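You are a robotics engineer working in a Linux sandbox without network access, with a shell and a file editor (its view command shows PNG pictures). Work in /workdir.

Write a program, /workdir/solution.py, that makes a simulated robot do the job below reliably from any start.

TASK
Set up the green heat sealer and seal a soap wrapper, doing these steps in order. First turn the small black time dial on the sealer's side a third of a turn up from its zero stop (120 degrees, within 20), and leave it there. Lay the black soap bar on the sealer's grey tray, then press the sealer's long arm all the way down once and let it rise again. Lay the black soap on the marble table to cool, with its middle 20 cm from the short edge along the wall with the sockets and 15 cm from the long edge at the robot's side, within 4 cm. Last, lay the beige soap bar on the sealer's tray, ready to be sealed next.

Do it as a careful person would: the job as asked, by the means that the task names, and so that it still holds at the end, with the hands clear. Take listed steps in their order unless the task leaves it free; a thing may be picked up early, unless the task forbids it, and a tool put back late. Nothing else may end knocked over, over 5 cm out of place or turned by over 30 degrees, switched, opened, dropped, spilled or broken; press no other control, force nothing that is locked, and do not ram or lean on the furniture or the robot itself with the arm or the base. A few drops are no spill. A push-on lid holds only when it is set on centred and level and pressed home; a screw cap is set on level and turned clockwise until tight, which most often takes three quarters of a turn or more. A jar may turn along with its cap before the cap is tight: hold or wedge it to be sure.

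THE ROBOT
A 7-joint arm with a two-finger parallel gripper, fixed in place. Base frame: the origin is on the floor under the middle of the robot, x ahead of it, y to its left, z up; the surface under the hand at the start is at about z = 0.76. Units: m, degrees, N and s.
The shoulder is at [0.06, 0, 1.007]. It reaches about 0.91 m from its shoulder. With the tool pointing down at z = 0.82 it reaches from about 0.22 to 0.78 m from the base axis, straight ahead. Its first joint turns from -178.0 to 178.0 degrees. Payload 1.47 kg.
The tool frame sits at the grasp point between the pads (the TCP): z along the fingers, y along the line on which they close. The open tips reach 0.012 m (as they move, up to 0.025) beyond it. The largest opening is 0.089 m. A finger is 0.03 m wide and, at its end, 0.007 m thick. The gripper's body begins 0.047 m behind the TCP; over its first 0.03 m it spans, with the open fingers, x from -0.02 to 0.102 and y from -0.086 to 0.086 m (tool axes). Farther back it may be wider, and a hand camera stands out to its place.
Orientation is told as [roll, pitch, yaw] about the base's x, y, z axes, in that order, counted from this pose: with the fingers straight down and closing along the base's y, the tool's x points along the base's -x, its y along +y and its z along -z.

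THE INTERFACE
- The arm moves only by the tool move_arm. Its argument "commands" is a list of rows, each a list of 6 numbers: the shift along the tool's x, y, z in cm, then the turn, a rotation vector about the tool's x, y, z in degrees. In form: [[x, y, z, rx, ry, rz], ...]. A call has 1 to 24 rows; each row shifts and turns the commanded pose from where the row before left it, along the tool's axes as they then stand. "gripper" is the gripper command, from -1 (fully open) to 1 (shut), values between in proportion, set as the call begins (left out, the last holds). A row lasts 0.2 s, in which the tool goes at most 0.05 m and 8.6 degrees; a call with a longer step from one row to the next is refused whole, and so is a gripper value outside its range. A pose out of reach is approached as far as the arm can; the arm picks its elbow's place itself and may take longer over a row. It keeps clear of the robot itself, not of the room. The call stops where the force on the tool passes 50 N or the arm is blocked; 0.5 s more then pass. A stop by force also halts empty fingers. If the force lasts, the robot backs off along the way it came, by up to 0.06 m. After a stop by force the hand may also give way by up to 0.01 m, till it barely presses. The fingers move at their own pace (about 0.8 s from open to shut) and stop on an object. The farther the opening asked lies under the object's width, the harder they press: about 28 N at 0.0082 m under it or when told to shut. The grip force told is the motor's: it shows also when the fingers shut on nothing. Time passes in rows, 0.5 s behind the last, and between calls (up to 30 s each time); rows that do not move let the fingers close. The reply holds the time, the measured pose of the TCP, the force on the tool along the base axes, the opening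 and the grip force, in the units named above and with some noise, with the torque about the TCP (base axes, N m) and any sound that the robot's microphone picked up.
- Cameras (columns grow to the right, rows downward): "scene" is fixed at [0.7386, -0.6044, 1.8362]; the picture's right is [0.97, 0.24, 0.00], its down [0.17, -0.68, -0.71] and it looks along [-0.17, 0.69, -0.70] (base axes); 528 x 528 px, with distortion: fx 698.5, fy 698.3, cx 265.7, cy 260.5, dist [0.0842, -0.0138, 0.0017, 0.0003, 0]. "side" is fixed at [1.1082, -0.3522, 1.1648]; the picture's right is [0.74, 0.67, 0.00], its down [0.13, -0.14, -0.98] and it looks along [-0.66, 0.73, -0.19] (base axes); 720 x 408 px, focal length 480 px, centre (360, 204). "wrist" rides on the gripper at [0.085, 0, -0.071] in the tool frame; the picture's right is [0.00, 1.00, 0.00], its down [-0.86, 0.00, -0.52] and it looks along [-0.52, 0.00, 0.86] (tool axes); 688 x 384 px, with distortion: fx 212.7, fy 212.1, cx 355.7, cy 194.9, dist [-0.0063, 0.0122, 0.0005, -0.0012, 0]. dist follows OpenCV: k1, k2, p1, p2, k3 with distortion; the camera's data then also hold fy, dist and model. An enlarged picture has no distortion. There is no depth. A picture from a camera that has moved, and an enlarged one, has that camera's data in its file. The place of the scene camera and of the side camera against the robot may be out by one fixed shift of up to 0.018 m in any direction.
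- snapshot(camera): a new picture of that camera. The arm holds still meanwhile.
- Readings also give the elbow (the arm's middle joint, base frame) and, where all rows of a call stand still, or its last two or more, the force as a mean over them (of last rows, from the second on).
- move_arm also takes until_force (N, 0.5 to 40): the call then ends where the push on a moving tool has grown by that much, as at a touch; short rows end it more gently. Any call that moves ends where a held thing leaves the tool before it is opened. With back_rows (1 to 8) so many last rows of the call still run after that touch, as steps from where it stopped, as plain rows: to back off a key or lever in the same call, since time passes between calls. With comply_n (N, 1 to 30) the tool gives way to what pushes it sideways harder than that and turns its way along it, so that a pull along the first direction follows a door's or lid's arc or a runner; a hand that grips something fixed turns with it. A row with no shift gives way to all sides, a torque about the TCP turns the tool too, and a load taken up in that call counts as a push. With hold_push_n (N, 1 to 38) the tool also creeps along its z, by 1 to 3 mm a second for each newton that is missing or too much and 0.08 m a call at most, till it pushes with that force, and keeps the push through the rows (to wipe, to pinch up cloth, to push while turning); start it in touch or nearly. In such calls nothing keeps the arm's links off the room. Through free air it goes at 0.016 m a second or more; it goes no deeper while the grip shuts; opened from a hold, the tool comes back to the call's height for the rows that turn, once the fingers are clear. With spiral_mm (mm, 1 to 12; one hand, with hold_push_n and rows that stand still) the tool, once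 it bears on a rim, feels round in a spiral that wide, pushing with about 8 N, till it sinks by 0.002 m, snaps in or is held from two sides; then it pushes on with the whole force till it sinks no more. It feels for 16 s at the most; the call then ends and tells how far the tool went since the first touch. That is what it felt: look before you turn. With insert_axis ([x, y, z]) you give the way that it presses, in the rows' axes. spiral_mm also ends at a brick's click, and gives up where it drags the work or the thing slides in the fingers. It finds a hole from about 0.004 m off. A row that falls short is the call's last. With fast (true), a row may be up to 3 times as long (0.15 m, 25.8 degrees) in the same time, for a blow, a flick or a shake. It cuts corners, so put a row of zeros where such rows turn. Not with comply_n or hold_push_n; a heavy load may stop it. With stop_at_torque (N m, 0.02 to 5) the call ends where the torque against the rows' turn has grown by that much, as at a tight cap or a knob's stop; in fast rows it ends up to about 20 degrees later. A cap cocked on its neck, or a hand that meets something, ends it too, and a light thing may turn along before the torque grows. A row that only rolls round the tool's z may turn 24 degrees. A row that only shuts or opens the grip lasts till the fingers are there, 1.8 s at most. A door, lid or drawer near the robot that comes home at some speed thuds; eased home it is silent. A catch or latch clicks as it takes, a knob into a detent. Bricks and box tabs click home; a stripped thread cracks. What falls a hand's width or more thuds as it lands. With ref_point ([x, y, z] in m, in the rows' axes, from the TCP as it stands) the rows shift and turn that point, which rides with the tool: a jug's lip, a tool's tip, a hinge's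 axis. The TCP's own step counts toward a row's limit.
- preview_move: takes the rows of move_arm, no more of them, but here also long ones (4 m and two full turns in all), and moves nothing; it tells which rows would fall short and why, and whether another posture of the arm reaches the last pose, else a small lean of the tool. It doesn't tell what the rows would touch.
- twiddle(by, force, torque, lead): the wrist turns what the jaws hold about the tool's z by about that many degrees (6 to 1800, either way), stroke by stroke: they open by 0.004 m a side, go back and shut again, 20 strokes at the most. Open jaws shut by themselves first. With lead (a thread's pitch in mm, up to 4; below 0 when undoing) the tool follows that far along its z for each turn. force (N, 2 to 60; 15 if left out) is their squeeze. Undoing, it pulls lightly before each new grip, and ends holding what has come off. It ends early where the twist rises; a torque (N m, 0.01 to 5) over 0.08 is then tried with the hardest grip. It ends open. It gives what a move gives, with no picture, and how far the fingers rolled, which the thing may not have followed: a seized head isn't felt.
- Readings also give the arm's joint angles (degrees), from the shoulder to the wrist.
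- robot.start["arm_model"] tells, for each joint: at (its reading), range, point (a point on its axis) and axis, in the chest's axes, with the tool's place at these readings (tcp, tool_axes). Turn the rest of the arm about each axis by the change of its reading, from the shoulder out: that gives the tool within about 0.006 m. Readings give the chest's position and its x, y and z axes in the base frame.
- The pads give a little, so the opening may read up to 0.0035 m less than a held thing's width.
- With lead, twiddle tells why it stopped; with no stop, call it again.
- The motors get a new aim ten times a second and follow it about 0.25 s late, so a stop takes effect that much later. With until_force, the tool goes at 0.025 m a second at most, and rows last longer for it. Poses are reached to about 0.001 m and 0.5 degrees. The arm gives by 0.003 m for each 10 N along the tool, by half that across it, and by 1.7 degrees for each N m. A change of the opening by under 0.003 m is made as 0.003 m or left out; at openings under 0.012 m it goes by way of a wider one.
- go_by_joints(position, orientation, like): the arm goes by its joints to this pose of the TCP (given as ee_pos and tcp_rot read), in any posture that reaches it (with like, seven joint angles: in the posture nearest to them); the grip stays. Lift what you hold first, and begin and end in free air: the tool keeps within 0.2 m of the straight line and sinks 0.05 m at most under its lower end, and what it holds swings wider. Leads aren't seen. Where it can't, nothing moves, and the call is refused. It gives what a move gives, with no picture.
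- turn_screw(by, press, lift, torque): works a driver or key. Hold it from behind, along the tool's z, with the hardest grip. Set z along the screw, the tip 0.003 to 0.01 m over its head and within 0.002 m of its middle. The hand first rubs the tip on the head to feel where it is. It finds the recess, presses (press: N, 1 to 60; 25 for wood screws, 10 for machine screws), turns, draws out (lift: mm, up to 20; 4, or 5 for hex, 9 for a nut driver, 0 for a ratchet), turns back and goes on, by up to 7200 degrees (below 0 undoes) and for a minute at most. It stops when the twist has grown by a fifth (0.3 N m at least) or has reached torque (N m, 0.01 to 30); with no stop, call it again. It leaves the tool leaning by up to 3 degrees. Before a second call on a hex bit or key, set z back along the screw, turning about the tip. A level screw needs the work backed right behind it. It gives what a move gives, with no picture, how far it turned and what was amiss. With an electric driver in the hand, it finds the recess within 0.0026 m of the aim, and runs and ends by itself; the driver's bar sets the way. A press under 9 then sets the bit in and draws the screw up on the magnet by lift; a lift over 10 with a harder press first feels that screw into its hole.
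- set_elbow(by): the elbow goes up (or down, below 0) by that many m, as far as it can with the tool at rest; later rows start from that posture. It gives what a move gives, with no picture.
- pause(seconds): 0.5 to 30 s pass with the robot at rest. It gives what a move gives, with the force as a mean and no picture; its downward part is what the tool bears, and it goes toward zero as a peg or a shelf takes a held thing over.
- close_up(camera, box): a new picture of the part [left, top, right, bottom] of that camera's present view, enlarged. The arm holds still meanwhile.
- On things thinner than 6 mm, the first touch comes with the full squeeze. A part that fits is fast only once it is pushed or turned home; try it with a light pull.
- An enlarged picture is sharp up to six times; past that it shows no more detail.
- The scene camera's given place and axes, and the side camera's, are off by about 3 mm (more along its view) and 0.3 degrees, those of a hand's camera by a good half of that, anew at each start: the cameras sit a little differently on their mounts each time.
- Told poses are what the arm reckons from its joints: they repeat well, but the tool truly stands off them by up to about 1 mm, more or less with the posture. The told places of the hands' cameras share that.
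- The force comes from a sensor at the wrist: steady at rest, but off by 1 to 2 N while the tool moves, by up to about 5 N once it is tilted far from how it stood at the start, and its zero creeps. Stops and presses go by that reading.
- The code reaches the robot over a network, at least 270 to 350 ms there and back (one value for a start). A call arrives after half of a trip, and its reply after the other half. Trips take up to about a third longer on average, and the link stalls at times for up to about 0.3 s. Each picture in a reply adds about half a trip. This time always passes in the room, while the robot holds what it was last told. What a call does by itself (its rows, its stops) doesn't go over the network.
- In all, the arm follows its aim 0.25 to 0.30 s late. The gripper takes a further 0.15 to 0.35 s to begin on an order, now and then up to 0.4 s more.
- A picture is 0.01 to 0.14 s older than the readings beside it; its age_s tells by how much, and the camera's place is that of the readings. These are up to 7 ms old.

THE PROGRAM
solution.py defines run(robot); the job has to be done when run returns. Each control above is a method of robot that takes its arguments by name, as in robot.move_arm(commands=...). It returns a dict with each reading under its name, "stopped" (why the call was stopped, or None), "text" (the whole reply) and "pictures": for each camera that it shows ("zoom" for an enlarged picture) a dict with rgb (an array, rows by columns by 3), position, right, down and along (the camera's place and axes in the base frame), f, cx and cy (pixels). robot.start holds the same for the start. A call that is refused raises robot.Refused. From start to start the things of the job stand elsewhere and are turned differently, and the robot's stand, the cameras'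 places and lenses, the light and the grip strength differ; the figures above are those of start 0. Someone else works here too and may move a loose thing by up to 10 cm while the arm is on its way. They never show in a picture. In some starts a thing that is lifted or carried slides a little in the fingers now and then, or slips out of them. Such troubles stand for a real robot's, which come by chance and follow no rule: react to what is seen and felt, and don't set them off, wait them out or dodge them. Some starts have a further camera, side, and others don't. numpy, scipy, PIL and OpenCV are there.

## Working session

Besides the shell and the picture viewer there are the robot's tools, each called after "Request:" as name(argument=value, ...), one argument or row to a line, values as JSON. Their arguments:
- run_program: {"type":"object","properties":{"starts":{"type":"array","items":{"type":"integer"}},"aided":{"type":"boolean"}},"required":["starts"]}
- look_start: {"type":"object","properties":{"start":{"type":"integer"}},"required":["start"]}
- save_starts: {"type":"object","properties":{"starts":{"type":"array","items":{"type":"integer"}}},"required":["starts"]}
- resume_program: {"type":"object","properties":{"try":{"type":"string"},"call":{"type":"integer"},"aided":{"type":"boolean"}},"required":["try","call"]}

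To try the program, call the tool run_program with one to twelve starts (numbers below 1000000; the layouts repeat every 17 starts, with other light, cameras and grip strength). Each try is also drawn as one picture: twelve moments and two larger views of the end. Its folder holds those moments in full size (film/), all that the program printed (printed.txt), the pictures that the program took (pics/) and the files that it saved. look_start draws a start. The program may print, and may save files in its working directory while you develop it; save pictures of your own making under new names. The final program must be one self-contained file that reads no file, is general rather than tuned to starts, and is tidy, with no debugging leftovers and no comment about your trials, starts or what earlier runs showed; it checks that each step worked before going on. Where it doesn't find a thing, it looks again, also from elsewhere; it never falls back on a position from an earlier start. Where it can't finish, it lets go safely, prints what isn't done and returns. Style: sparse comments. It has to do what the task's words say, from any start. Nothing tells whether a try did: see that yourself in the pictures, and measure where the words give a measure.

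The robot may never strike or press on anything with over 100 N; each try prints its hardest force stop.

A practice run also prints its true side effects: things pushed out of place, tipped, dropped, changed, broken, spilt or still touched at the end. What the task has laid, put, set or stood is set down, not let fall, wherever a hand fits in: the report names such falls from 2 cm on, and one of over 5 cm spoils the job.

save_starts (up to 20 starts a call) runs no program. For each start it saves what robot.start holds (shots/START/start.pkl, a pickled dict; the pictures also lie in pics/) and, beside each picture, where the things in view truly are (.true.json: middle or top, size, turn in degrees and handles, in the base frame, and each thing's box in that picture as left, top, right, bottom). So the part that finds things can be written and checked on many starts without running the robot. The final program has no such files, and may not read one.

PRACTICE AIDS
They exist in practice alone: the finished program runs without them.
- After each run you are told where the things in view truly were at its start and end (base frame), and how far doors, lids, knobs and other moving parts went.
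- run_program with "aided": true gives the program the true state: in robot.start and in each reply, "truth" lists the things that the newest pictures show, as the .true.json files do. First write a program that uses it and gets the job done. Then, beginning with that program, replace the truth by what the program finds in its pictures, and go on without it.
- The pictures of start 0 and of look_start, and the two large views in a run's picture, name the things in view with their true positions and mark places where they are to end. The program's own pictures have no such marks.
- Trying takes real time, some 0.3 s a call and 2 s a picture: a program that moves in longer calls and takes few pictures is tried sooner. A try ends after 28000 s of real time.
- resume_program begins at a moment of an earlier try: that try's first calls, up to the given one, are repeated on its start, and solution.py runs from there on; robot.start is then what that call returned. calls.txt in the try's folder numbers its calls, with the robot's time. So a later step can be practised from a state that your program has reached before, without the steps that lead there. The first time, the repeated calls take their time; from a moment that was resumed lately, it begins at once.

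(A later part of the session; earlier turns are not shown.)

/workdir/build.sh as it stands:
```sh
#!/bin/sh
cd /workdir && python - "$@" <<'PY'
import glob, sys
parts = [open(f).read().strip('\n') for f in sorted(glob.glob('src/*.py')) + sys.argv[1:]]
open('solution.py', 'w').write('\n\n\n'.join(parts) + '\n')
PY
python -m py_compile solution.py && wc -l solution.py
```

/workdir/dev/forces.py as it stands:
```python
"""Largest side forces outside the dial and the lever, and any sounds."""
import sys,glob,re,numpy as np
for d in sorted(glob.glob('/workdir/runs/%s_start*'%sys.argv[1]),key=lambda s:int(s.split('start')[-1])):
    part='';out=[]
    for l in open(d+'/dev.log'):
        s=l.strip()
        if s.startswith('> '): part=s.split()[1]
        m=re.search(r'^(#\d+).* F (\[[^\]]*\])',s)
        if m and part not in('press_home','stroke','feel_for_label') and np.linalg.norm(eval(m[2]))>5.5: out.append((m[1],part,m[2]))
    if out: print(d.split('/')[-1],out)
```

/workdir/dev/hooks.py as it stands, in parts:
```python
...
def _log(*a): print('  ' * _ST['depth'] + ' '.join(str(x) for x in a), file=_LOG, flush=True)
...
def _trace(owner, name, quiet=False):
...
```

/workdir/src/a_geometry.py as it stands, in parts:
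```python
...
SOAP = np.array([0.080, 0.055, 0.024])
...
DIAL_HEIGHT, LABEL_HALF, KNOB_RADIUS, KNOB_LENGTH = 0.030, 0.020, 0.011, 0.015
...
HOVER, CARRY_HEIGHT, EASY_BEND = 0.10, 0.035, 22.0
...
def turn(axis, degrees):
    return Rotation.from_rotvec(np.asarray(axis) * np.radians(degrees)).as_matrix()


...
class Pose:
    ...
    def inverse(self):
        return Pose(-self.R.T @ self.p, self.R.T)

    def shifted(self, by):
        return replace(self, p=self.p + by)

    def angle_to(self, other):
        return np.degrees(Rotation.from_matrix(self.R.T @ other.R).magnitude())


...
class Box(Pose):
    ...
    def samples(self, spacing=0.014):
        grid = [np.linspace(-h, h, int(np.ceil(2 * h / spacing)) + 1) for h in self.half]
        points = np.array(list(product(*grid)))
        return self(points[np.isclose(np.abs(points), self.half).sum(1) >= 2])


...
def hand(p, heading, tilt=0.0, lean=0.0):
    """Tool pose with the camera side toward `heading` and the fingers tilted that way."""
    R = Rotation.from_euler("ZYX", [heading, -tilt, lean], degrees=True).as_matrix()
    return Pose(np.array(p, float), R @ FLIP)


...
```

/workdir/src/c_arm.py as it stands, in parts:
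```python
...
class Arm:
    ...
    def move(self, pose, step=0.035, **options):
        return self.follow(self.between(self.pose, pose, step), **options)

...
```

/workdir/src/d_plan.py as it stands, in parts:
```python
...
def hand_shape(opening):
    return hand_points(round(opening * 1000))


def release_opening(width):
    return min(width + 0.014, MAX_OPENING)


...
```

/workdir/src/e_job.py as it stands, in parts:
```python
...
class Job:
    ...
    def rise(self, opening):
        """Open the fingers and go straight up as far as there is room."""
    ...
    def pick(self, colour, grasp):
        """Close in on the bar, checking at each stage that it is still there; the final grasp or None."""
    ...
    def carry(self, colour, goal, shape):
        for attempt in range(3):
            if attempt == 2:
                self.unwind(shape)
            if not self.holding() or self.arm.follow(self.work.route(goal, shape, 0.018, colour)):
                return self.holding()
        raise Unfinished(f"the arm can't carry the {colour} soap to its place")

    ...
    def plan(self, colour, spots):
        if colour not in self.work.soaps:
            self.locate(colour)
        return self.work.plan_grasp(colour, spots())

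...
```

Request:
run_program(
  starts=[30,1010,1011,1012,1013,1014,1015,1016,1017,1018,1019],
)

```text
start 30: the program ran to its end; ended at 252 s after 118 calls; force stops 0; side effects: none; picture: runs/015_start30/film.png
truly, at the start (base frame, m): sealer time dial middle [0.62, 0.343, 0.79], turned to 0.0 degrees (shut 0.0, open 240.0); soap bar middle [0.552, 0.15, 0.772], turned -177.0 degrees; sealer tray top [0.755, 0.321, 0.818], turned 0.0 degrees; sealer arm middle [0.743, 0.39, 0.912], turned to 22.0 degrees (shut 22.0, open 0.0); marble table top [0.8, -0.465, 0.76], turned -90.0 degrees; soap bar middle [0.455, 0.355, 0.772], turned -98.0 degrees; heat sealer plug middle [0.515, 0.508, 0.93], turned 0.0 degrees
truly, at the end (base frame, m): sealer time dial middle [0.62, 0.343, 0.79], turned to 120.4 degrees (shut 0.0, open 240.0); soap bar middle [0.367, 0.299, 0.772], turned 15.0 degrees; sealer tray top [0.755, 0.321, 0.818], turned 0.0 degrees; sealer arm middle [0.743, 0.39, 0.912], turned to 22.0 degrees (shut 22.0, open 0.0); marble table top [0.8, -0.465, 0.76], turned -90.0 degrees; soap bar middle [0.752, 0.283, 0.83], turned -150.0 degrees; heat sealer plug middle [0.515, 0.508, 0.93], turned 0.0 degrees; zip pouch middle [0.715, 0.125, 0.776], turned -86.0 degrees; heat sealer middle [0.725, 0.312, 0.81], turned 0.0 degrees; heat sealer cord middle [0.523, 0.472, 0.804]
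truly, parts that move: sealer time dial turns from 0 (shut) to 240 (open) degrees: 0 at the start, 0 to 120.4 on the way, 120.4 at the end; sealer arm turns from 22 (shut) to 0 (open) degrees: 22 at the start, -0 to 22 on the way, 22 at the end; parcel scale tare button slides from 0 (shut) to 2 (open) mm: -0 at the start, -0 to -0 on the way, -0 at the end; printer power key slides from 0 (shut) to 2 (open) mm: -0 at the start, -0 to -0 on the way, -0 at the end; printer lid turns from 0 (shut) to 100 (open) degrees: -0 at the start, -0 to -0 on the way, -0 at the end
Done: the dial is set, the black soap is sealed and cooling, the beige soap is on the tray.

start 1010: the program ran to its end; ended at 257 s after 118 calls; force stops 0; side effects: none; picture: runs/015_start1010/film.png
truly, at the start (base frame, m): sealer time dial middle [0.67, 0.243, 0.79], turned to 0.0 degrees (shut 0.0, open 240.0); soap bar middle [0.416, 0.084, 0.772], turned 137.0 degrees; sealer tray top [0.805, 0.221, 0.818], turned 0.0 degrees; sealer arm middle [0.793, 0.29, 0.912], turned to 22.0 degrees (shut 22.0, open 0.0); marble table top [0.85, -0.565, 0.76], turned -90.0 degrees; soap bar middle [0.54, 0.178, 0.772], turned -129.0 degrees
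truly, at the end (base frame, m): sealer time dial middle [0.67, 0.243, 0.79], turned to 115.1 degrees (shut 0.0, open 240.0); soap bar middle [0.417, 0.2, 0.772], turned 105.0 degrees; sealer tray top [0.805, 0.221, 0.818], turned 0.0 degrees; sealer arm middle [0.793, 0.29, 0.912], turned to 22.0 degrees (shut 22.0, open 0.0); marble table top [0.85, -0.565, 0.76], turned -90.0 degrees; soap bar middle [0.794, 0.186, 0.83], turned -150.0 degrees; heat sealer plug middle [0.565, 0.408, 0.93], turned 0.0 degrees; zip pouch middle [0.765, 0.025, 0.776], turned -86.0 degrees; heat sealer middle [0.775, 0.213, 0.81], turned 0.0 degrees; heat sealer cord middle [0.573, 0.372, 0.804]
truly, parts that move: sealer time dial turns from 0 (shut) to 240 (open) degrees: 0 at the start, 0 to 115.1 on the way, 115.1 at the end; sealer arm turns from 22 (shut) to 0 (open) degrees: 22 at the start, -0 to 22 on the way, 22 at the end; parcel scale tare button slides from 0 (shut) to 2 (open) mm: -0 at the start, -0 to -0 on the way, -0 at the end; printer lid turns from 0 (shut) to 100 (open) degrees: -0 at the start, -0 to -0 on the way, -0 at the end
Done: the dial is set, the black soap is sealed and cooling, the beige soap is on the tray.

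start 1011: the program ran to its end; ended at 243 s after 109 calls; force stops 0; side effects: none; picture: runs/015_start1011/film.png
truly, at the start (base frame, m): sealer time dial middle [0.67, 0.243, 0.79], turned to 0.0 degrees (shut 0.0, open 240.0); soap bar middle [0.396, 0.109, 0.772], turned 159.0 degrees; sealer tray top [0.805, 0.221, 0.818], turned 0.0 degrees; sealer arm middle [0.793, 0.29, 0.912], turned to 22.0 degrees (shut 22.0, open 0.0); marble table top [0.85, -0.565, 0.76], turned -90.0 degrees; soap bar middle [0.459, -0.089, 0.772], turned -83.0 degrees; heat sealer plug middle [0.565, 0.408, 0.93], turned 0.0 degrees
truly, at the end (base frame, m): sealer time dial middle [0.67, 0.243, 0.79], turned to 120.0 degrees (shut 0.0, open 240.0); soap bar middle [0.421, 0.193, 0.772], turned 105.0 degrees; sealer tray top [0.805, 0.221, 0.818], turned 0.0 degrees; sealer arm middle [0.793, 0.29, 0.912], turned to 22.0 degrees (shut 22.0, open 0.0); marble table top [0.85, -0.565, 0.76], turned -90.0 degrees; soap bar middle [0.802, 0.185, 0.83], turned 30.0 degrees; heat sealer plug middle [0.565, 0.408, 0.93], turned 0.0 degrees; zip pouch middle [0.765, 0.025, 0.776], turned -86.0 degrees; heat sealer middle [0.775, 0.213, 0.81], turned 0.0 degrees; heat sealer cord middle [0.573, 0.372, 0.804]
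truly, parts that move: sealer time dial turns from 0 (shut) to 240 (open) degrees: 0 at the start, 0 to 120 on the way, 120 at the end; sealer arm turns from 22 (shut) to 0 (open) degrees: 22 at the start, -0 to 22 on the way, 22 at the end; parcel scale tare button slides from 0 (shut) to 2 (open) mm: -0 at the start, -0 to -0 on the way, -0 at the end
Done: the dial is set, the black soap is sealed and cooling, the beige soap is on the tray.

start 1012: the program ran to its end; ended at 252 s after 111 calls; force stops 0; side effects: none; picture: runs/015_start1012/film.png
truly, at the start (base frame, m): sealer time dial middle [0.62, 0.292, 0.79], turned to 0.0 degrees (shut 0.0, open 240.0); soap bar middle [0.453, 0.036, 0.772], turned 156.0 degrees; sealer tray top [0.755, 0.271, 0.818], turned 0.0 degrees; sealer arm middle [0.743, 0.34, 0.912], turned to 22.0 degrees (shut 22.0, open 0.0); marble table top [0.8, -0.515, 0.76], turned -90.0 degrees; soap bar middle [0.33, 0.132, 0.772], turned 62.0 degrees
truly, at the end (base frame, m): sealer time dial middle [0.62, 0.292, 0.79], turned to 120.8 degrees (shut 0.0, open 240.0); soap bar middle [0.367, 0.248, 0.772], turned 120.0 degrees; sealer tray top [0.755, 0.271, 0.818], turned 0.0 degrees; sealer arm middle [0.743, 0.34, 0.912], turned to 22.0 degrees (shut 22.0, open 0.0); marble table top [0.8, -0.515, 0.76], turned -90.0 degrees; soap bar middle [0.753, 0.238, 0.83], turned -150.0 degrees; heat sealer plug middle [0.515, 0.458, 0.93], turned 0.0 degrees; zip pouch middle [0.715, 0.075, 0.776], turned -86.0 degrees; heat sealer middle [0.725, 0.262, 0.81], turned 0.0 degrees; heat sealer cord middle [0.523, 0.422, 0.804]
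truly, parts that move: sealer time dial turns from 0 (shut) to 240 (open) degrees: 0 at the start, 0 to 120.8 on the way, 120.8 at the end; sealer arm turns from 22 (shut) to 0 (open) degrees: 22 at the start, -0 to 22 on the way, 22 at the end; parcel scale tare button slides from 0 (shut) to 2 (open) mm: -0 at the start, -0 to -0 on the way, -0 at the end; printer power key slides from 0 (shut) to 2 (open) mm: -0 at the start, -0 to -0 on the way, -0 at the end; printer lid turns from 0 (shut) to 100 (open) degrees: -0 at the start, -0 to -0 on the way, -0 at the end
Done: the dial is set, the black soap is sealed and cooling, the beige soap is on the tray.

start 1013: the program ran to its end; ended at 222 s after 105 calls; force stops 0; side effects: none; picture: runs/015_start1013/film.png
truly, at the start (base frame, m): sealer time dial middle [0.62, 0.192, 0.79], turned to 0.0 degrees (shut 0.0, open 240.0); soap bar middle [0.414, -0.138, 0.772], turned -117.0 degrees; sealer tray top [0.755, 0.171, 0.818], turned 0.0 degrees; sealer arm middle [0.743, 0.24, 0.912], turned to 22.0 degrees (shut 22.0, open 0.0); marble table top [0.8, -0.615, 0.76], turned -90.0 degrees; soap bar middle [0.316, 0.008, 0.772], turned 122.0 degrees; zip pouch middle [0.6, -0.18, 0.776], turned -8.0 degrees
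truly, at the end (base frame, m): sealer time dial middle [0.62, 0.192, 0.79], turned to 116.5 degrees (shut 0.0, open 240.0); soap bar middle [0.365, 0.15, 0.772], turned -75.0 degrees; sealer tray top [0.755, 0.171, 0.818], turned 0.0 degrees; sealer arm middle [0.743, 0.24, 0.912], turned to 22.0 degrees (shut 22.0, open 0.0); marble table top [0.8, -0.615, 0.76], turned -90.0 degrees; soap bar middle [0.74, 0.142, 0.83], turned 90.0 degrees; heat sealer plug middle [0.515, 0.358, 0.93], turned 0.0 degrees; zip pouch middle [0.715, -0.025, 0.776], turned -86.0 degrees; heat sealer middle [0.725, 0.162, 0.81], turned 0.0 degrees; heat sealer cord middle [0.523, 0.322, 0.804]
truly, parts that move: sealer time dial turns from 0 (shut) to 240 (open) degrees: 0 at the start, 0 to 116.5 on the way, 116.5 at the end; sealer arm turns from 22 (shut) to 0 (open) degrees: 22 at the start, -0 to 22 on the way, 22 at the end; parcel scale tare button slides from 0 (shut) to 2 (open) mm: -0 at the start, -0 to -0 on the way, -0 at the end; printer lid turns from 0 (shut) to 100 (open) degrees: -0 at the start, -0 to -0 on the way, -0 at the end
Done: the dial is set, the black soap is sealed and cooling, the beige soap is on the tray.

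start 1014: the program ran to its end; ended at 237 s after 108 calls; force stops 0; side effects: none; picture: runs/015_start1014/film.png
truly, at the start (base frame, m): sealer time dial middle [0.67, 0.243, 0.79], turned to 0.0 degrees (shut 0.0, open 240.0); soap bar middle [0.549, 0.014, 0.772], turned 1.0 degrees; sealer tray top [0.805, 0.221, 0.818], turned 0.0 degrees; sealer arm middle [0.793, 0.29, 0.912], turned to 22.0 degrees (shut 22.0, open 0.0); marble table top [0.85, -0.565, 0.76], turned -90.0 degrees; soap bar middle [0.552, 0.193, 0.772], turned 72.0 degrees; heat sealer plug middle [0.565, 0.408, 0.93], turned 0.0 degrees
truly, at the end (base frame, m): sealer time dial middle [0.67, 0.243, 0.79], turned to 119.4 degrees (shut 0.0, open 240.0); soap bar middle [0.422, 0.195, 0.772], turned 14.0 degrees; sealer tray top [0.805, 0.221, 0.818], turned 0.0 degrees; sealer arm middle [0.793, 0.29, 0.912], turned to 22.0 degrees (shut 22.0, open 0.0); marble table top [0.85, -0.565, 0.76], turned -90.0 degrees; soap bar middle [0.794, 0.188, 0.83], turned 30.0 degrees; heat sealer plug middle [0.565, 0.408, 0.93], turned 0.0 degrees; zip pouch middle [0.765, 0.025, 0.776], turned -86.0 degrees; heat sealer middle [0.775, 0.213, 0.81], turned 0.0 degrees; heat sealer cord middle [0.573, 0.372, 0.804]
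truly, parts that move: sealer time dial turns from 0 (shut) to 240 (open) degrees: 0 at the start, 0 to 119.4 on the way, 119.4 at the end; sealer arm turns from 22 (shut) to 0 (open) degrees: 22 at the start, -0 to 22 on the way, 22 at the end; parcel scale tare button slides from 0 (shut) to 2 (open) mm: -0 at the start, -0 to -0 on the way, -0 at the end; printer power key slides from 0 (shut) to 2 (open) mm: -0 at the start, -0 to -0 on the way, -0 at the end; printer lid turns from 0 (shut) to 100 (open) degrees: -0 at the start, -0 to -0 on the way, -0 at the end
Done: the dial is set, the black soap is sealed and cooling, the beige soap is on the tray.

start 1015: the program ran to its end; ended at 219 s after 105 calls; force stops 0; side effects: none; picture: runs/015_start1015/film.png
truly, at the start (base frame, m): sealer time dial middle [0.62, 0.242, 0.79], turned to 0.0 degrees (shut 0.0, open 240.0); soap bar middle [0.276, 0.052, 0.772], turned -170.0 degrees; sealer tray top [0.755, 0.221, 0.818], turned 0.0 degrees; sealer arm middle [0.743, 0.29, 0.912], turned to 22.0 degrees (shut 22.0, open 0.0); marble table top [0.8, -0.565, 0.76], turned -90.0 degrees; soap bar middle [0.472, 0.043, 0.772], turned 2.0 degrees; heat sealer plug middle [0.515, 0.408, 0.93], turned 0.0 degrees; heat sealer cord middle [0.523, 0.372, 0.804]
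truly, at the end (base frame, m): sealer time dial middle [0.62, 0.242, 0.79], turned to 124.4 degrees (shut 0.0, open 240.0); soap bar middle [0.367, 0.198, 0.772], turned 105.0 degrees; sealer tray top [0.755, 0.221, 0.818], turned 0.0 degrees; sealer arm middle [0.743, 0.29, 0.912], turned to 22.0 degrees (shut 22.0, open 0.0); marble table top [0.8, -0.565, 0.76], turned -90.0 degrees; soap bar middle [0.754, 0.184, 0.83], turned 30.0 degrees; heat sealer plug middle [0.515, 0.408, 0.93], turned 0.0 degrees; zip pouch middle [0.715, 0.025, 0.776], turned -86.0 degrees; heat sealer middle [0.725, 0.212, 0.81], turned 0.0 degrees; heat sealer cord middle [0.523, 0.372, 0.804]
truly, parts that move: sealer time dial turns from 0 (shut) to 240 (open) degrees: 0 at the start, 0 to 124.4 on the way, 124.4 at the end; sealer arm turns from 22 (shut) to 0 (open) degrees: 22 at the start, -0 to 22 on the way, 22 at the end; parcel scale tare button slides from 0 (shut) to 2 (open) mm: -0 at the start, -0 to -0 on the way, -0 at the end; printer lid turns from 0 (shut) to 100 (open) degrees: -0 at the start, -0 to -0 on the way, -0 at the end; printer power key slides from 0 (shut) to 2 (open) mm: -0 at the start, -0 to -0 on the way, -0 at the end
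Done: the dial is set, the black soap is sealed and cooling, the beige soap is on the tray.

start 1016: the program ran to its end; ended at 242 s after 110 calls; force stops 0; side effects: none; picture: runs/015_start1016/film.png
truly, at the start (base frame, m): sealer time dial middle [0.62, 0.342, 0.79], turned to 0.0 degrees (shut 0.0, open 240.0); soap bar middle [0.552, 0.15, 0.772], turned -177.0 degrees; sealer tray top [0.755, 0.321, 0.818], turned 0.0 degrees; sealer arm middle [0.743, 0.39, 0.912], turned to 22.0 degrees (shut 22.0, open 0.0); marble table top [0.8, -0.465, 0.76], turned -90.0 degrees; soap bar middle [0.455, 0.355, 0.772], turned -98.0 degrees
truly, at the end (base frame, m): sealer time dial middle [0.62, 0.342, 0.79], turned to 117.4 degrees (shut 0.0, open 240.0); soap bar middle [0.365, 0.297, 0.772], turned 15.0 degrees; sealer tray top [0.755, 0.321, 0.818], turned 0.0 degrees; sealer arm middle [0.743, 0.39, 0.912], turned to 22.0 degrees (shut 22.0, open 0.0); marble table top [0.8, -0.465, 0.76], turned -90.0 degrees; soap bar middle [0.75, 0.284, 0.83], turned -150.0 degrees; heat sealer plug middle [0.515, 0.508, 0.93], turned 0.0 degrees; zip pouch middle [0.715, 0.125, 0.776], turned -86.0 degrees; heat sealer middle [0.725, 0.312, 0.81], turned 0.0 degrees; heat sealer cord middle [0.523, 0.472, 0.804]
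truly, parts that move: sealer time dial turns from 0 (shut) to 240 (open) degrees: 0 at the start, 0 to 117.4 on the way, 117.4 at the end; sealer arm turns from 22 (shut) to 0 (open) degrees: 22 at the start, -0 to 22 on the way, 22 at the end; parcel scale tare button slides from 0 (shut) to 2 (open) mm: -0 at the start, -0 to -0 on the way, -0 at the end; printer power key slides from 0 (shut) to 2 (open) mm: -0 at the start, -0 to -0 on the way, -0 at the end; printer lid turns from 0 (shut) to 100 (open) degrees: -0 at the start, -0 to -0 on the way, -0 at the end
Done: the dial is set, the black soap is sealed and cooling, the beige soap is on the tray.

start 1017: the program ran to its end; ended at 241 s after 110 calls; force stops 0; side effects: none; picture: runs/015_start1017/film.png
truly, at the start (base frame, m): sealer time dial middle [0.62, 0.343, 0.79], turned to 0.0 degrees (shut 0.0, open 240.0); soap bar middle [0.483, 0.036, 0.772], turned -97.0 degrees; sealer tray top [0.755, 0.321, 0.818], turned 0.0 degrees; sealer arm middle [0.743, 0.39, 0.912], turned to 22.0 degrees (shut 22.0, open 0.0); marble table top [0.8, -0.465, 0.76], turned -90.0 degrees; soap bar middle [0.551, 0.135, 0.772], turned -21.0 degrees; heat sealer plug middle [0.515, 0.508, 0.93], turned 0.0 degrees
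truly, at the end (base frame, m): sealer time dial middle [0.62, 0.343, 0.79], turned to 119.5 degrees (shut 0.0, open 240.0); soap bar middle [0.368, 0.3, 0.772], turned -60.0 degrees; sealer tray top [0.755, 0.321, 0.818], turned 0.0 degrees; sealer arm middle [0.743, 0.39, 0.912], turned to 22.0 degrees (shut 22.0, open 0.0); marble table top [0.8, -0.465, 0.76], turned -90.0 degrees; soap bar middle [0.749, 0.281, 0.83], turned 30.0 degrees; heat sealer plug middle [0.515, 0.508, 0.93], turned 0.0 degrees; zip pouch middle [0.715, 0.125, 0.776], turned -86.0 degrees; heat sealer middle [0.725, 0.312, 0.81], turned 0.0 degrees; heat sealer cord middle [0.523, 0.472, 0.804]
truly, parts that move: sealer time dial turns from 0 (shut) to 240 (open) degrees: 0 at the start, 0 to 119.5 on the way, 119.5 at the end; sealer arm turns from 22 (shut) to 0 (open) degrees: 22 at the start, -0 to 22 on the way, 22 at the end; parcel scale tare button slides from 0 (shut) to 2 (open) mm: -0 at the start, -0 to -0 on the way, -0 at the end; printer power key slides from 0 (shut) to 2 (open) mm: -0 at the start, -0 to -0 on the way, -0 at the end; printer lid turns from 0 (shut) to 100 (open) degrees: -0 at the start, -0 to -0 on the way, -0 at the end
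Done: the dial is set, the black soap is sealed and cooling, the beige soap is on the tray.

start 1018: the program ran to its end; ended at 228 s after 109 calls; force stops 0; side effects: none; picture: runs/015_start1018/film.png
truly, at the start (base frame, m): sealer time dial middle [0.62, 0.292, 0.79], turned to 0.0 degrees (shut 0.0, open 240.0); soap bar middle [0.429, -0.101, 0.772], turned 90.0 degrees; sealer tray top [0.755, 0.271, 0.818], turned 0.0 degrees; sealer arm middle [0.743, 0.34, 0.912], turned to 22.0 degrees (shut 22.0, open 0.0); marble table top [0.8, -0.515, 0.76], turned -90.0 degrees; soap bar middle [0.463, 0.144, 0.772], turned -81.0 degrees; heat sealer plug middle [0.515, 0.458, 0.93], turned 0.0 degrees
truly, at the end (base frame, m): sealer time dial middle [0.62, 0.292, 0.79], turned to 121.1 degrees (shut 0.0, open 240.0); soap bar middle [0.368, 0.241, 0.772], turned -60.0 degrees; sealer tray top [0.755, 0.271, 0.818], turned 0.0 degrees; sealer arm middle [0.743, 0.34, 0.912], turned to 22.0 degrees (shut 22.0, open 0.0); marble table top [0.8, -0.515, 0.76], turned -90.0 degrees; soap bar middle [0.75, 0.235, 0.83], turned -150.0 degrees; heat sealer plug middle [0.515, 0.458, 0.93], turned 0.0 degrees; zip pouch middle [0.715, 0.075, 0.776], turned -86.0 degrees; heat sealer middle [0.725, 0.262, 0.81], turned 0.0 degrees; heat sealer cord middle [0.523, 0.422, 0.804]
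truly, parts that move: sealer time dial turns from 0 (shut) to 240 (open) degrees: 0 at the start, 0 to 121.1 on the way, 121.1 at the end; sealer arm turns from 22 (shut) to 0 (open) degrees: 22 at the start, -0 to 22 on the way, 22 at the end; parcel scale tare button slides from 0 (shut) to 2 (open) mm: -0 at the start, -0 to -0 on the way, -0 at the end; printer power key slides from 0 (shut) to 2 (open) mm: -0 at the start, -0 to -0 on the way, -0 at the end; printer lid turns from 0 (shut) to 100 (open) degrees: -0 at the start, -0 to -0 on the way, -0 at the end
Done: the dial is set, the black soap is sealed and cooling, the beige soap is on the tray.

start 1019: the program ran to its end; ended at 226 s after 106 calls; force stops 0; side effects: none; picture: runs/015_start1019/film.png
truly, at the start (base frame, m): sealer time dial middle [0.62, 0.292, 0.79], turned to 0.0 degrees (shut 0.0, open 240.0); soap bar middle [0.405, 0.222, 0.772], turned -63.0 degrees; sealer tray top [0.755, 0.271, 0.818], turned 0.0 degrees; sealer arm middle [0.743, 0.34, 0.912], turned to 22.0 degrees (shut 22.0, open 0.0); marble table top [0.8, -0.515, 0.76], turned -90.0 degrees; soap bar middle [0.334, 0.039, 0.772], turned 77.0 degrees; heat sealer plug middle [0.515, 0.458, 0.93], turned 0.0 degrees
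truly, at the end (base frame, m): sealer time dial middle [0.62, 0.292, 0.79], turned to 120.5 degrees (shut 0.0, open 240.0); soap bar middle [0.366, 0.243, 0.772], turned -60.0 degrees; sealer tray top [0.755, 0.271, 0.818], turned 0.0 degrees; sealer arm middle [0.743, 0.34, 0.912], turned to 22.0 degrees (shut 22.0, open 0.0); marble table top [0.8, -0.515, 0.76], turned -90.0 degrees; soap bar middle [0.75, 0.229, 0.83], turned 29.0 degrees; heat sealer plug middle [0.515, 0.458, 0.93], turned 0.0 degrees; zip pouch middle [0.715, 0.075, 0.776], turned -86.0 degrees; heat sealer middle [0.725, 0.262, 0.81], turned 0.0 degrees; heat sealer cord middle [0.523, 0.422, 0.804]
truly, parts that move: sealer time dial turns from 0 (shut) to 240 (open) degrees: 0 at the start, 0 to 120.5 on the way, 120.5 at the end; sealer arm turns from 22 (shut) to 0 (open) degrees: 22 at the start, -0 to 22 on the way, 22 at the end; parcel scale tare button slides from 0 (shut) to 2 (open) mm: -0 at the start, -0 to -0 on the way, -0 at the end
Done: the dial is set, the black soap is sealed and cooling, the beige soap is on the tray.
```

```bash
cd /workdir && python dev/brief.py 015 | sed 's/stopped in row [0-9]*: the held thing left the tool; the commanded pose is *//g'; python dev/forces.py 015
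```

```text
015_start30 J i d-1 d0 T d121 pick-bl ok low1 laid seal i thud#58 i pick-bl ok low5 laid pick-be J pick-be ok low0 laid loc-bl i
015_start1010 J i d0 d0 T d114 pick-bl loc-bl pick-bl ok low-0 laid seal i thud#71 i pick-bl ok low2 laid pick-be ok low-0 laid loc-bl i
015_start1011 J i d1 d0 T d120 pick-bl ok low-0 laid seal i thud#59 i pick-bl ok low-1 laid pick-be ok low1 laid loc-bl J i
015_start1012 J i d0 d0 T d120 pick-bl pick-bl ok low-0 laid seal i i pick-bl ok low-1 laid pick-be ok low1 laid loc-bl J i
015_start1013 J i d0 d0 T d116 pick-bl ok low0 laid seal i thud#58 i pick-bl ok low0 laid pick-be ok low0 laid loc-bl i
015_start1014 J i d1 d0 T d119 pick-bl ok low0 laid seal i thud#59 i pick-bl ok low1 laid pick-be ok low-1 laid loc-bl i
015_start1015 J i d0 d0 T d124 pick-bl ok low-0 laid seal i thud#58 i pick-bl ok low0 laid pick-be ok low0 laid loc-bl i
015_start1016 J i d0 d0 T d116 pick-bl ok low0 laid seal i thud#58 i pick-bl ok low6 laid pick-be J ok low-0 laid loc-bl i
015_start1017 J i d0 d0 T d119 pick-bl ok low1 laid seal i i pick-bl ok low2 laid pick-be ok low-1 laid loc-bl J i
015_start1018 J i d0 d0 T d121 pick-bl ok low-0 laid seal i thud#58 i pick-bl ok low2 laid pick-be J ok low1 laid loc-bl i
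015_start1019 J i d0 d0 T d120 pick-bl ok low6 laid seal i thud#59 i pick-bl ok low8 laid pick-be ok low6 laid loc-bl i
```

```bash
cd /workdir && cat > dev/edge.py <<'EOF'
_load = Job.load
def _staged(self, colour):
    arm, work = self.arm, self.work
    x, y, yaw = {'black': (0.028, -0.105, 10), 'beige': (0.030, -0.095, 25)}[colour]
    if colour not in _ST:
        _ST[colour] = True
        spot = lambda: [(0.0, work.sealer([-0.05, y, -DIAL_HEIGHT]))]
        for _ in range(4):
            grasp = self.plan(colour, work.tray_spots)
            taken = self.pick(colour, grasp)
            if taken: break
            self.rise(grasp.opening)
        held = taken.inverse() @ work.soaps.pop(colour)
        shape = np.vstack([hand_shape(taken.width), held.samples()])
        at = lambda x: min((Pose(work.sealer([x, y, SOAP[2] / 2 - DIAL_HEIGHT]), turn(Z, yaw + k * 90)) @ held.inverse() for k in range(4)), key=lambda p: p.angle_to(hand([0, 0, 0], yaw, 18)))
        arm.move(arm.pose.shifted(CARRY_HEIGHT * Z), step=0.008)
        self.carry(colour, at(-0.02).shifted(CARRY_HEIGHT * Z), shape)
        arm.move(at(-0.02).shifted(0.008 * Z), step=0.005)
        arm.move(at(x).shifted(0.008 * Z), step=0.004, until_force=4)
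        arm.move(arm.pose.shifted(-0.012 * Z), step=0.001, until_force=3)
        self.rise(release_opening(taken.width))
        _log('STAGED', colour)
    _load(self, colour)
Job.load = _staged
_trace(Workplace, 'way_out', True)
_d0 = _d
def _d(v): return str(v) if isinstance(v, np.ndarray) and v.shape == (3,) else _d0(v)
EOF
./build.sh dev/hooks.py dev/edge.py
```

```text
1341 solution.py
```

Request:
run_program(
  starts=[5,8],
  aided=true,
)

```text
start 5: the program ran to its end; ended at 241 s after 109 calls; force stops 0; side effects: none; picture: runs/016_start5/film.png
truly, at the start (base frame, m): sealer time dial middle [0.62, 0.292, 0.79], turned to 0.0 degrees (shut 0.0, open 240.0); soap bar middle [0.385, -0.092, 0.772], turned 1.0 degrees; sealer tray top [0.755, 0.271, 0.818], turned 0.0 degrees; sealer arm middle [0.743, 0.34, 0.912], turned to 22.0 degrees (shut 22.0, open 0.0); marble table top [0.8, -0.515, 0.76], turned -90.0 degrees; soap bar middle [0.48, 0.018, 0.772], turned -177.0 degrees
truly, at the end (base frame, m): sealer time dial middle [0.62, 0.292, 0.79], turned to 119.3 degrees (shut 0.0, open 240.0); soap bar middle [0.65, 0.193, 0.772], turned -170.0 degrees; sealer tray top [0.755, 0.271, 0.818], turned 0.0 degrees; sealer arm middle [0.743, 0.34, 0.912], turned to 22.0 degrees (shut 22.0, open 0.0); soap bar middle [0.48, 0.018, 0.772], turned -177.0 degrees; zip pouch middle [0.715, 0.075, 0.776], turned -86.0 degrees; heat sealer middle [0.725, 0.262, 0.81], turned 0.0 degrees; heat sealer cord middle [0.523, 0.422, 0.804]; heat sealer plug middle [0.515, 0.458, 0.93], turned 0.0 degrees; parcel scale tare button middle [0.864, 0.005, 0.779], slid to -0.0 (shut 0.0, open 0.002); zip pouch middle [0.6,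 -0.08, 0.776], turned -8.0 degrees; parcel scale middle [0.95, 0.06, 0.769], turned -90.0 degrees; label printer plug middle [0.99, 0.458, 0.93], turned 0.0 degrees; label printer cord middle [1.015, 0.427, 0.8]
truly, parts that move: sealer time dial turns from 0 (shut) to 240 (open) degrees: 0 at the start, 0 to 119.3 on the way, 119.3 at the end; sealer arm turns from 22 (shut) to 0 (open) degrees: 22 at the start, 22 to 22 on the way, 22 at the end; parcel scale tare button slides from 0 (shut) to 2 (open) mm: -0 at the start, -0 to -0 on the way, -0 at the end
Stopped: the black soap doesn't get to its place. Not done: lay the black soap on the tray; press the sealer's arm; lay the black soap out to cool; lay the beige soap on the tray; check that both soaps are in place.

start 8: the program ran to its end; ended at 209 s after 101 calls; force stops 0; side effects: none; picture: runs/016_start8/film.png
truly, at the start (base frame, m): sealer time dial middle [0.67, 0.242, 0.79], turned to 0.0 degrees (shut 0.0, open 240.0); soap bar middle [0.396, 0.109, 0.772], turned 159.0 degrees; sealer tray top [0.805, 0.221, 0.818], turned 0.0 degrees; sealer arm middle [0.793, 0.29, 0.912], turned to 22.0 degrees (shut 22.0, open 0.0); marble table top [0.85, -0.565, 0.76], turned -90.0 degrees; soap bar middle [0.459, -0.089, 0.772], turned -83.0 degrees
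truly, at the end (base frame, m): sealer time dial middle [0.67, 0.242, 0.79], turned to 118.7 degrees (shut 0.0, open 240.0); soap bar middle [0.698, 0.144, 0.772], turned 10.0 degrees; sealer tray top [0.805, 0.221, 0.818], turned 0.0 degrees; sealer arm middle [0.793, 0.29, 0.912], turned to 22.0 degrees (shut 22.0, open 0.0); soap bar middle [0.459, -0.089, 0.772], turned -83.0 degrees; zip pouch middle [0.765, 0.025, 0.776], turned -86.0 degrees; heat sealer middle [0.775, 0.212, 0.81], turned 0.0 degrees; heat sealer cord middle [0.573, 0.372, 0.804]; heat sealer plug middle [0.565, 0.408, 0.93], turned 0.0 degrees; parcel scale tare button middle [0.914, -0.045, 0.779], slid to -0.0 (shut 0.0, open 0.002); zip pouch middle [0.65, -0.13, 0.776], turned -8.0 degrees; parcel scale middle [1.0, 0.01, 0.769], turned -90.0 degrees; label printer plug middle [1.04, 0.408, 0.93], turned 0.0 degrees; label printer cord middle [1.064, 0.377, 0.8]
truly, parts that move: sealer time dial turns from 0 (shut) to 240 (open) degrees: 0 at the start, 0 to 118.7 on the way, 118.7 at the end; sealer arm turns from 22 (shut) to 0 (open) degrees: 22 at the start, 22 to 22 on the way, 22 at the end; parcel scale tare button slides from 0 (shut) to 2 (open) mm: -0 at the start, -0 to -0 on the way, -0 at the end
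Stopped: the black soap doesn't get to its place. Not done: lay the black soap on the tray; press the sealer's arm; lay the black soap out to cool; lay the beige soap on the tray; check that both soaps are in place.
```

```bash
cd /workdir && ls runs | tail -2; python dev/brief.py 016 | sed 's/stopped in row [0-9]*: the held thing left the tool; the commanded pose is *//g'; python dev/forces.py 016; for s in 5 8; do echo == $s; grep -h -A9 STAGED runs/016_start$s/dev.log | grep -E "STAGED|snapshot|find_soap|plan_grasp" | sed 's/   */ /g' | cut -c1-170; grep -h way_out runs/016_start$s/dev.log | sed 's/   */ /g'; done
```

```text
016_start5
016_start8
016_start5 J i d1 d1 T d119 pick-bl loc-bl pick-bl ok loc-bl pick-bl loc-bl pick-bl loc-bl pick-bl loc-bl pick-bl loc-bl pick-bl loc-bl pick-bl loc-bl pick-bl loc-bl pick-bl loc-bl pick-bl loc-bl pick-bl loc-bl pick-bl loc-bl J pick-bl
016_start8 J i d0 d0 T d119 pick-bl ok loc-bl pick-bl loc-bl pick-bl loc-bl pick-bl loc-bl pick-bl pick-bl pick-bl loc-bl pick-bl loc-bl pick-bl loc-bl pick-bl pick-bl pick-bl loc-bl pick-bl
== 5
STAGED black
 #61 snapshot [('sealer time', 119.3), ('soap bar', [0.65, 0.193, 0.772], -170.0, 0), ('sealer arm', 22.0), ('soap bar', [0.48, 0.018, 0.772], -177.0, 0)]
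 < find_soap ['black'] (<[0.653 0.196 0.7717] h9.4 t-0.0 l0.0>, 0.8566)
 < find_soap ['beige'] (<[0.4826 0.0205 0.7717] h2.3 t-0.0 l0.0>, 0.7916)
== 8
STAGED black
 #51 snapshot [('sealer time', 118.7), ('soap bar', [0.698, 0.144, 0.772], 10.0, 0), ('sealer arm', 22.0), ('soap bar', [0.459, -0.089, 0.772], -83.0, 0)]
 < find_soap ['black'] (<[0.7028 0.143 0.7725] h9.7 t-0.0 l0.0>, 0.8360)
 < find_soap ['beige'] (<[ 0.4624 -0.0905 0.7725] h97.5 t-0.0 l0.0>, 0.8240)
```

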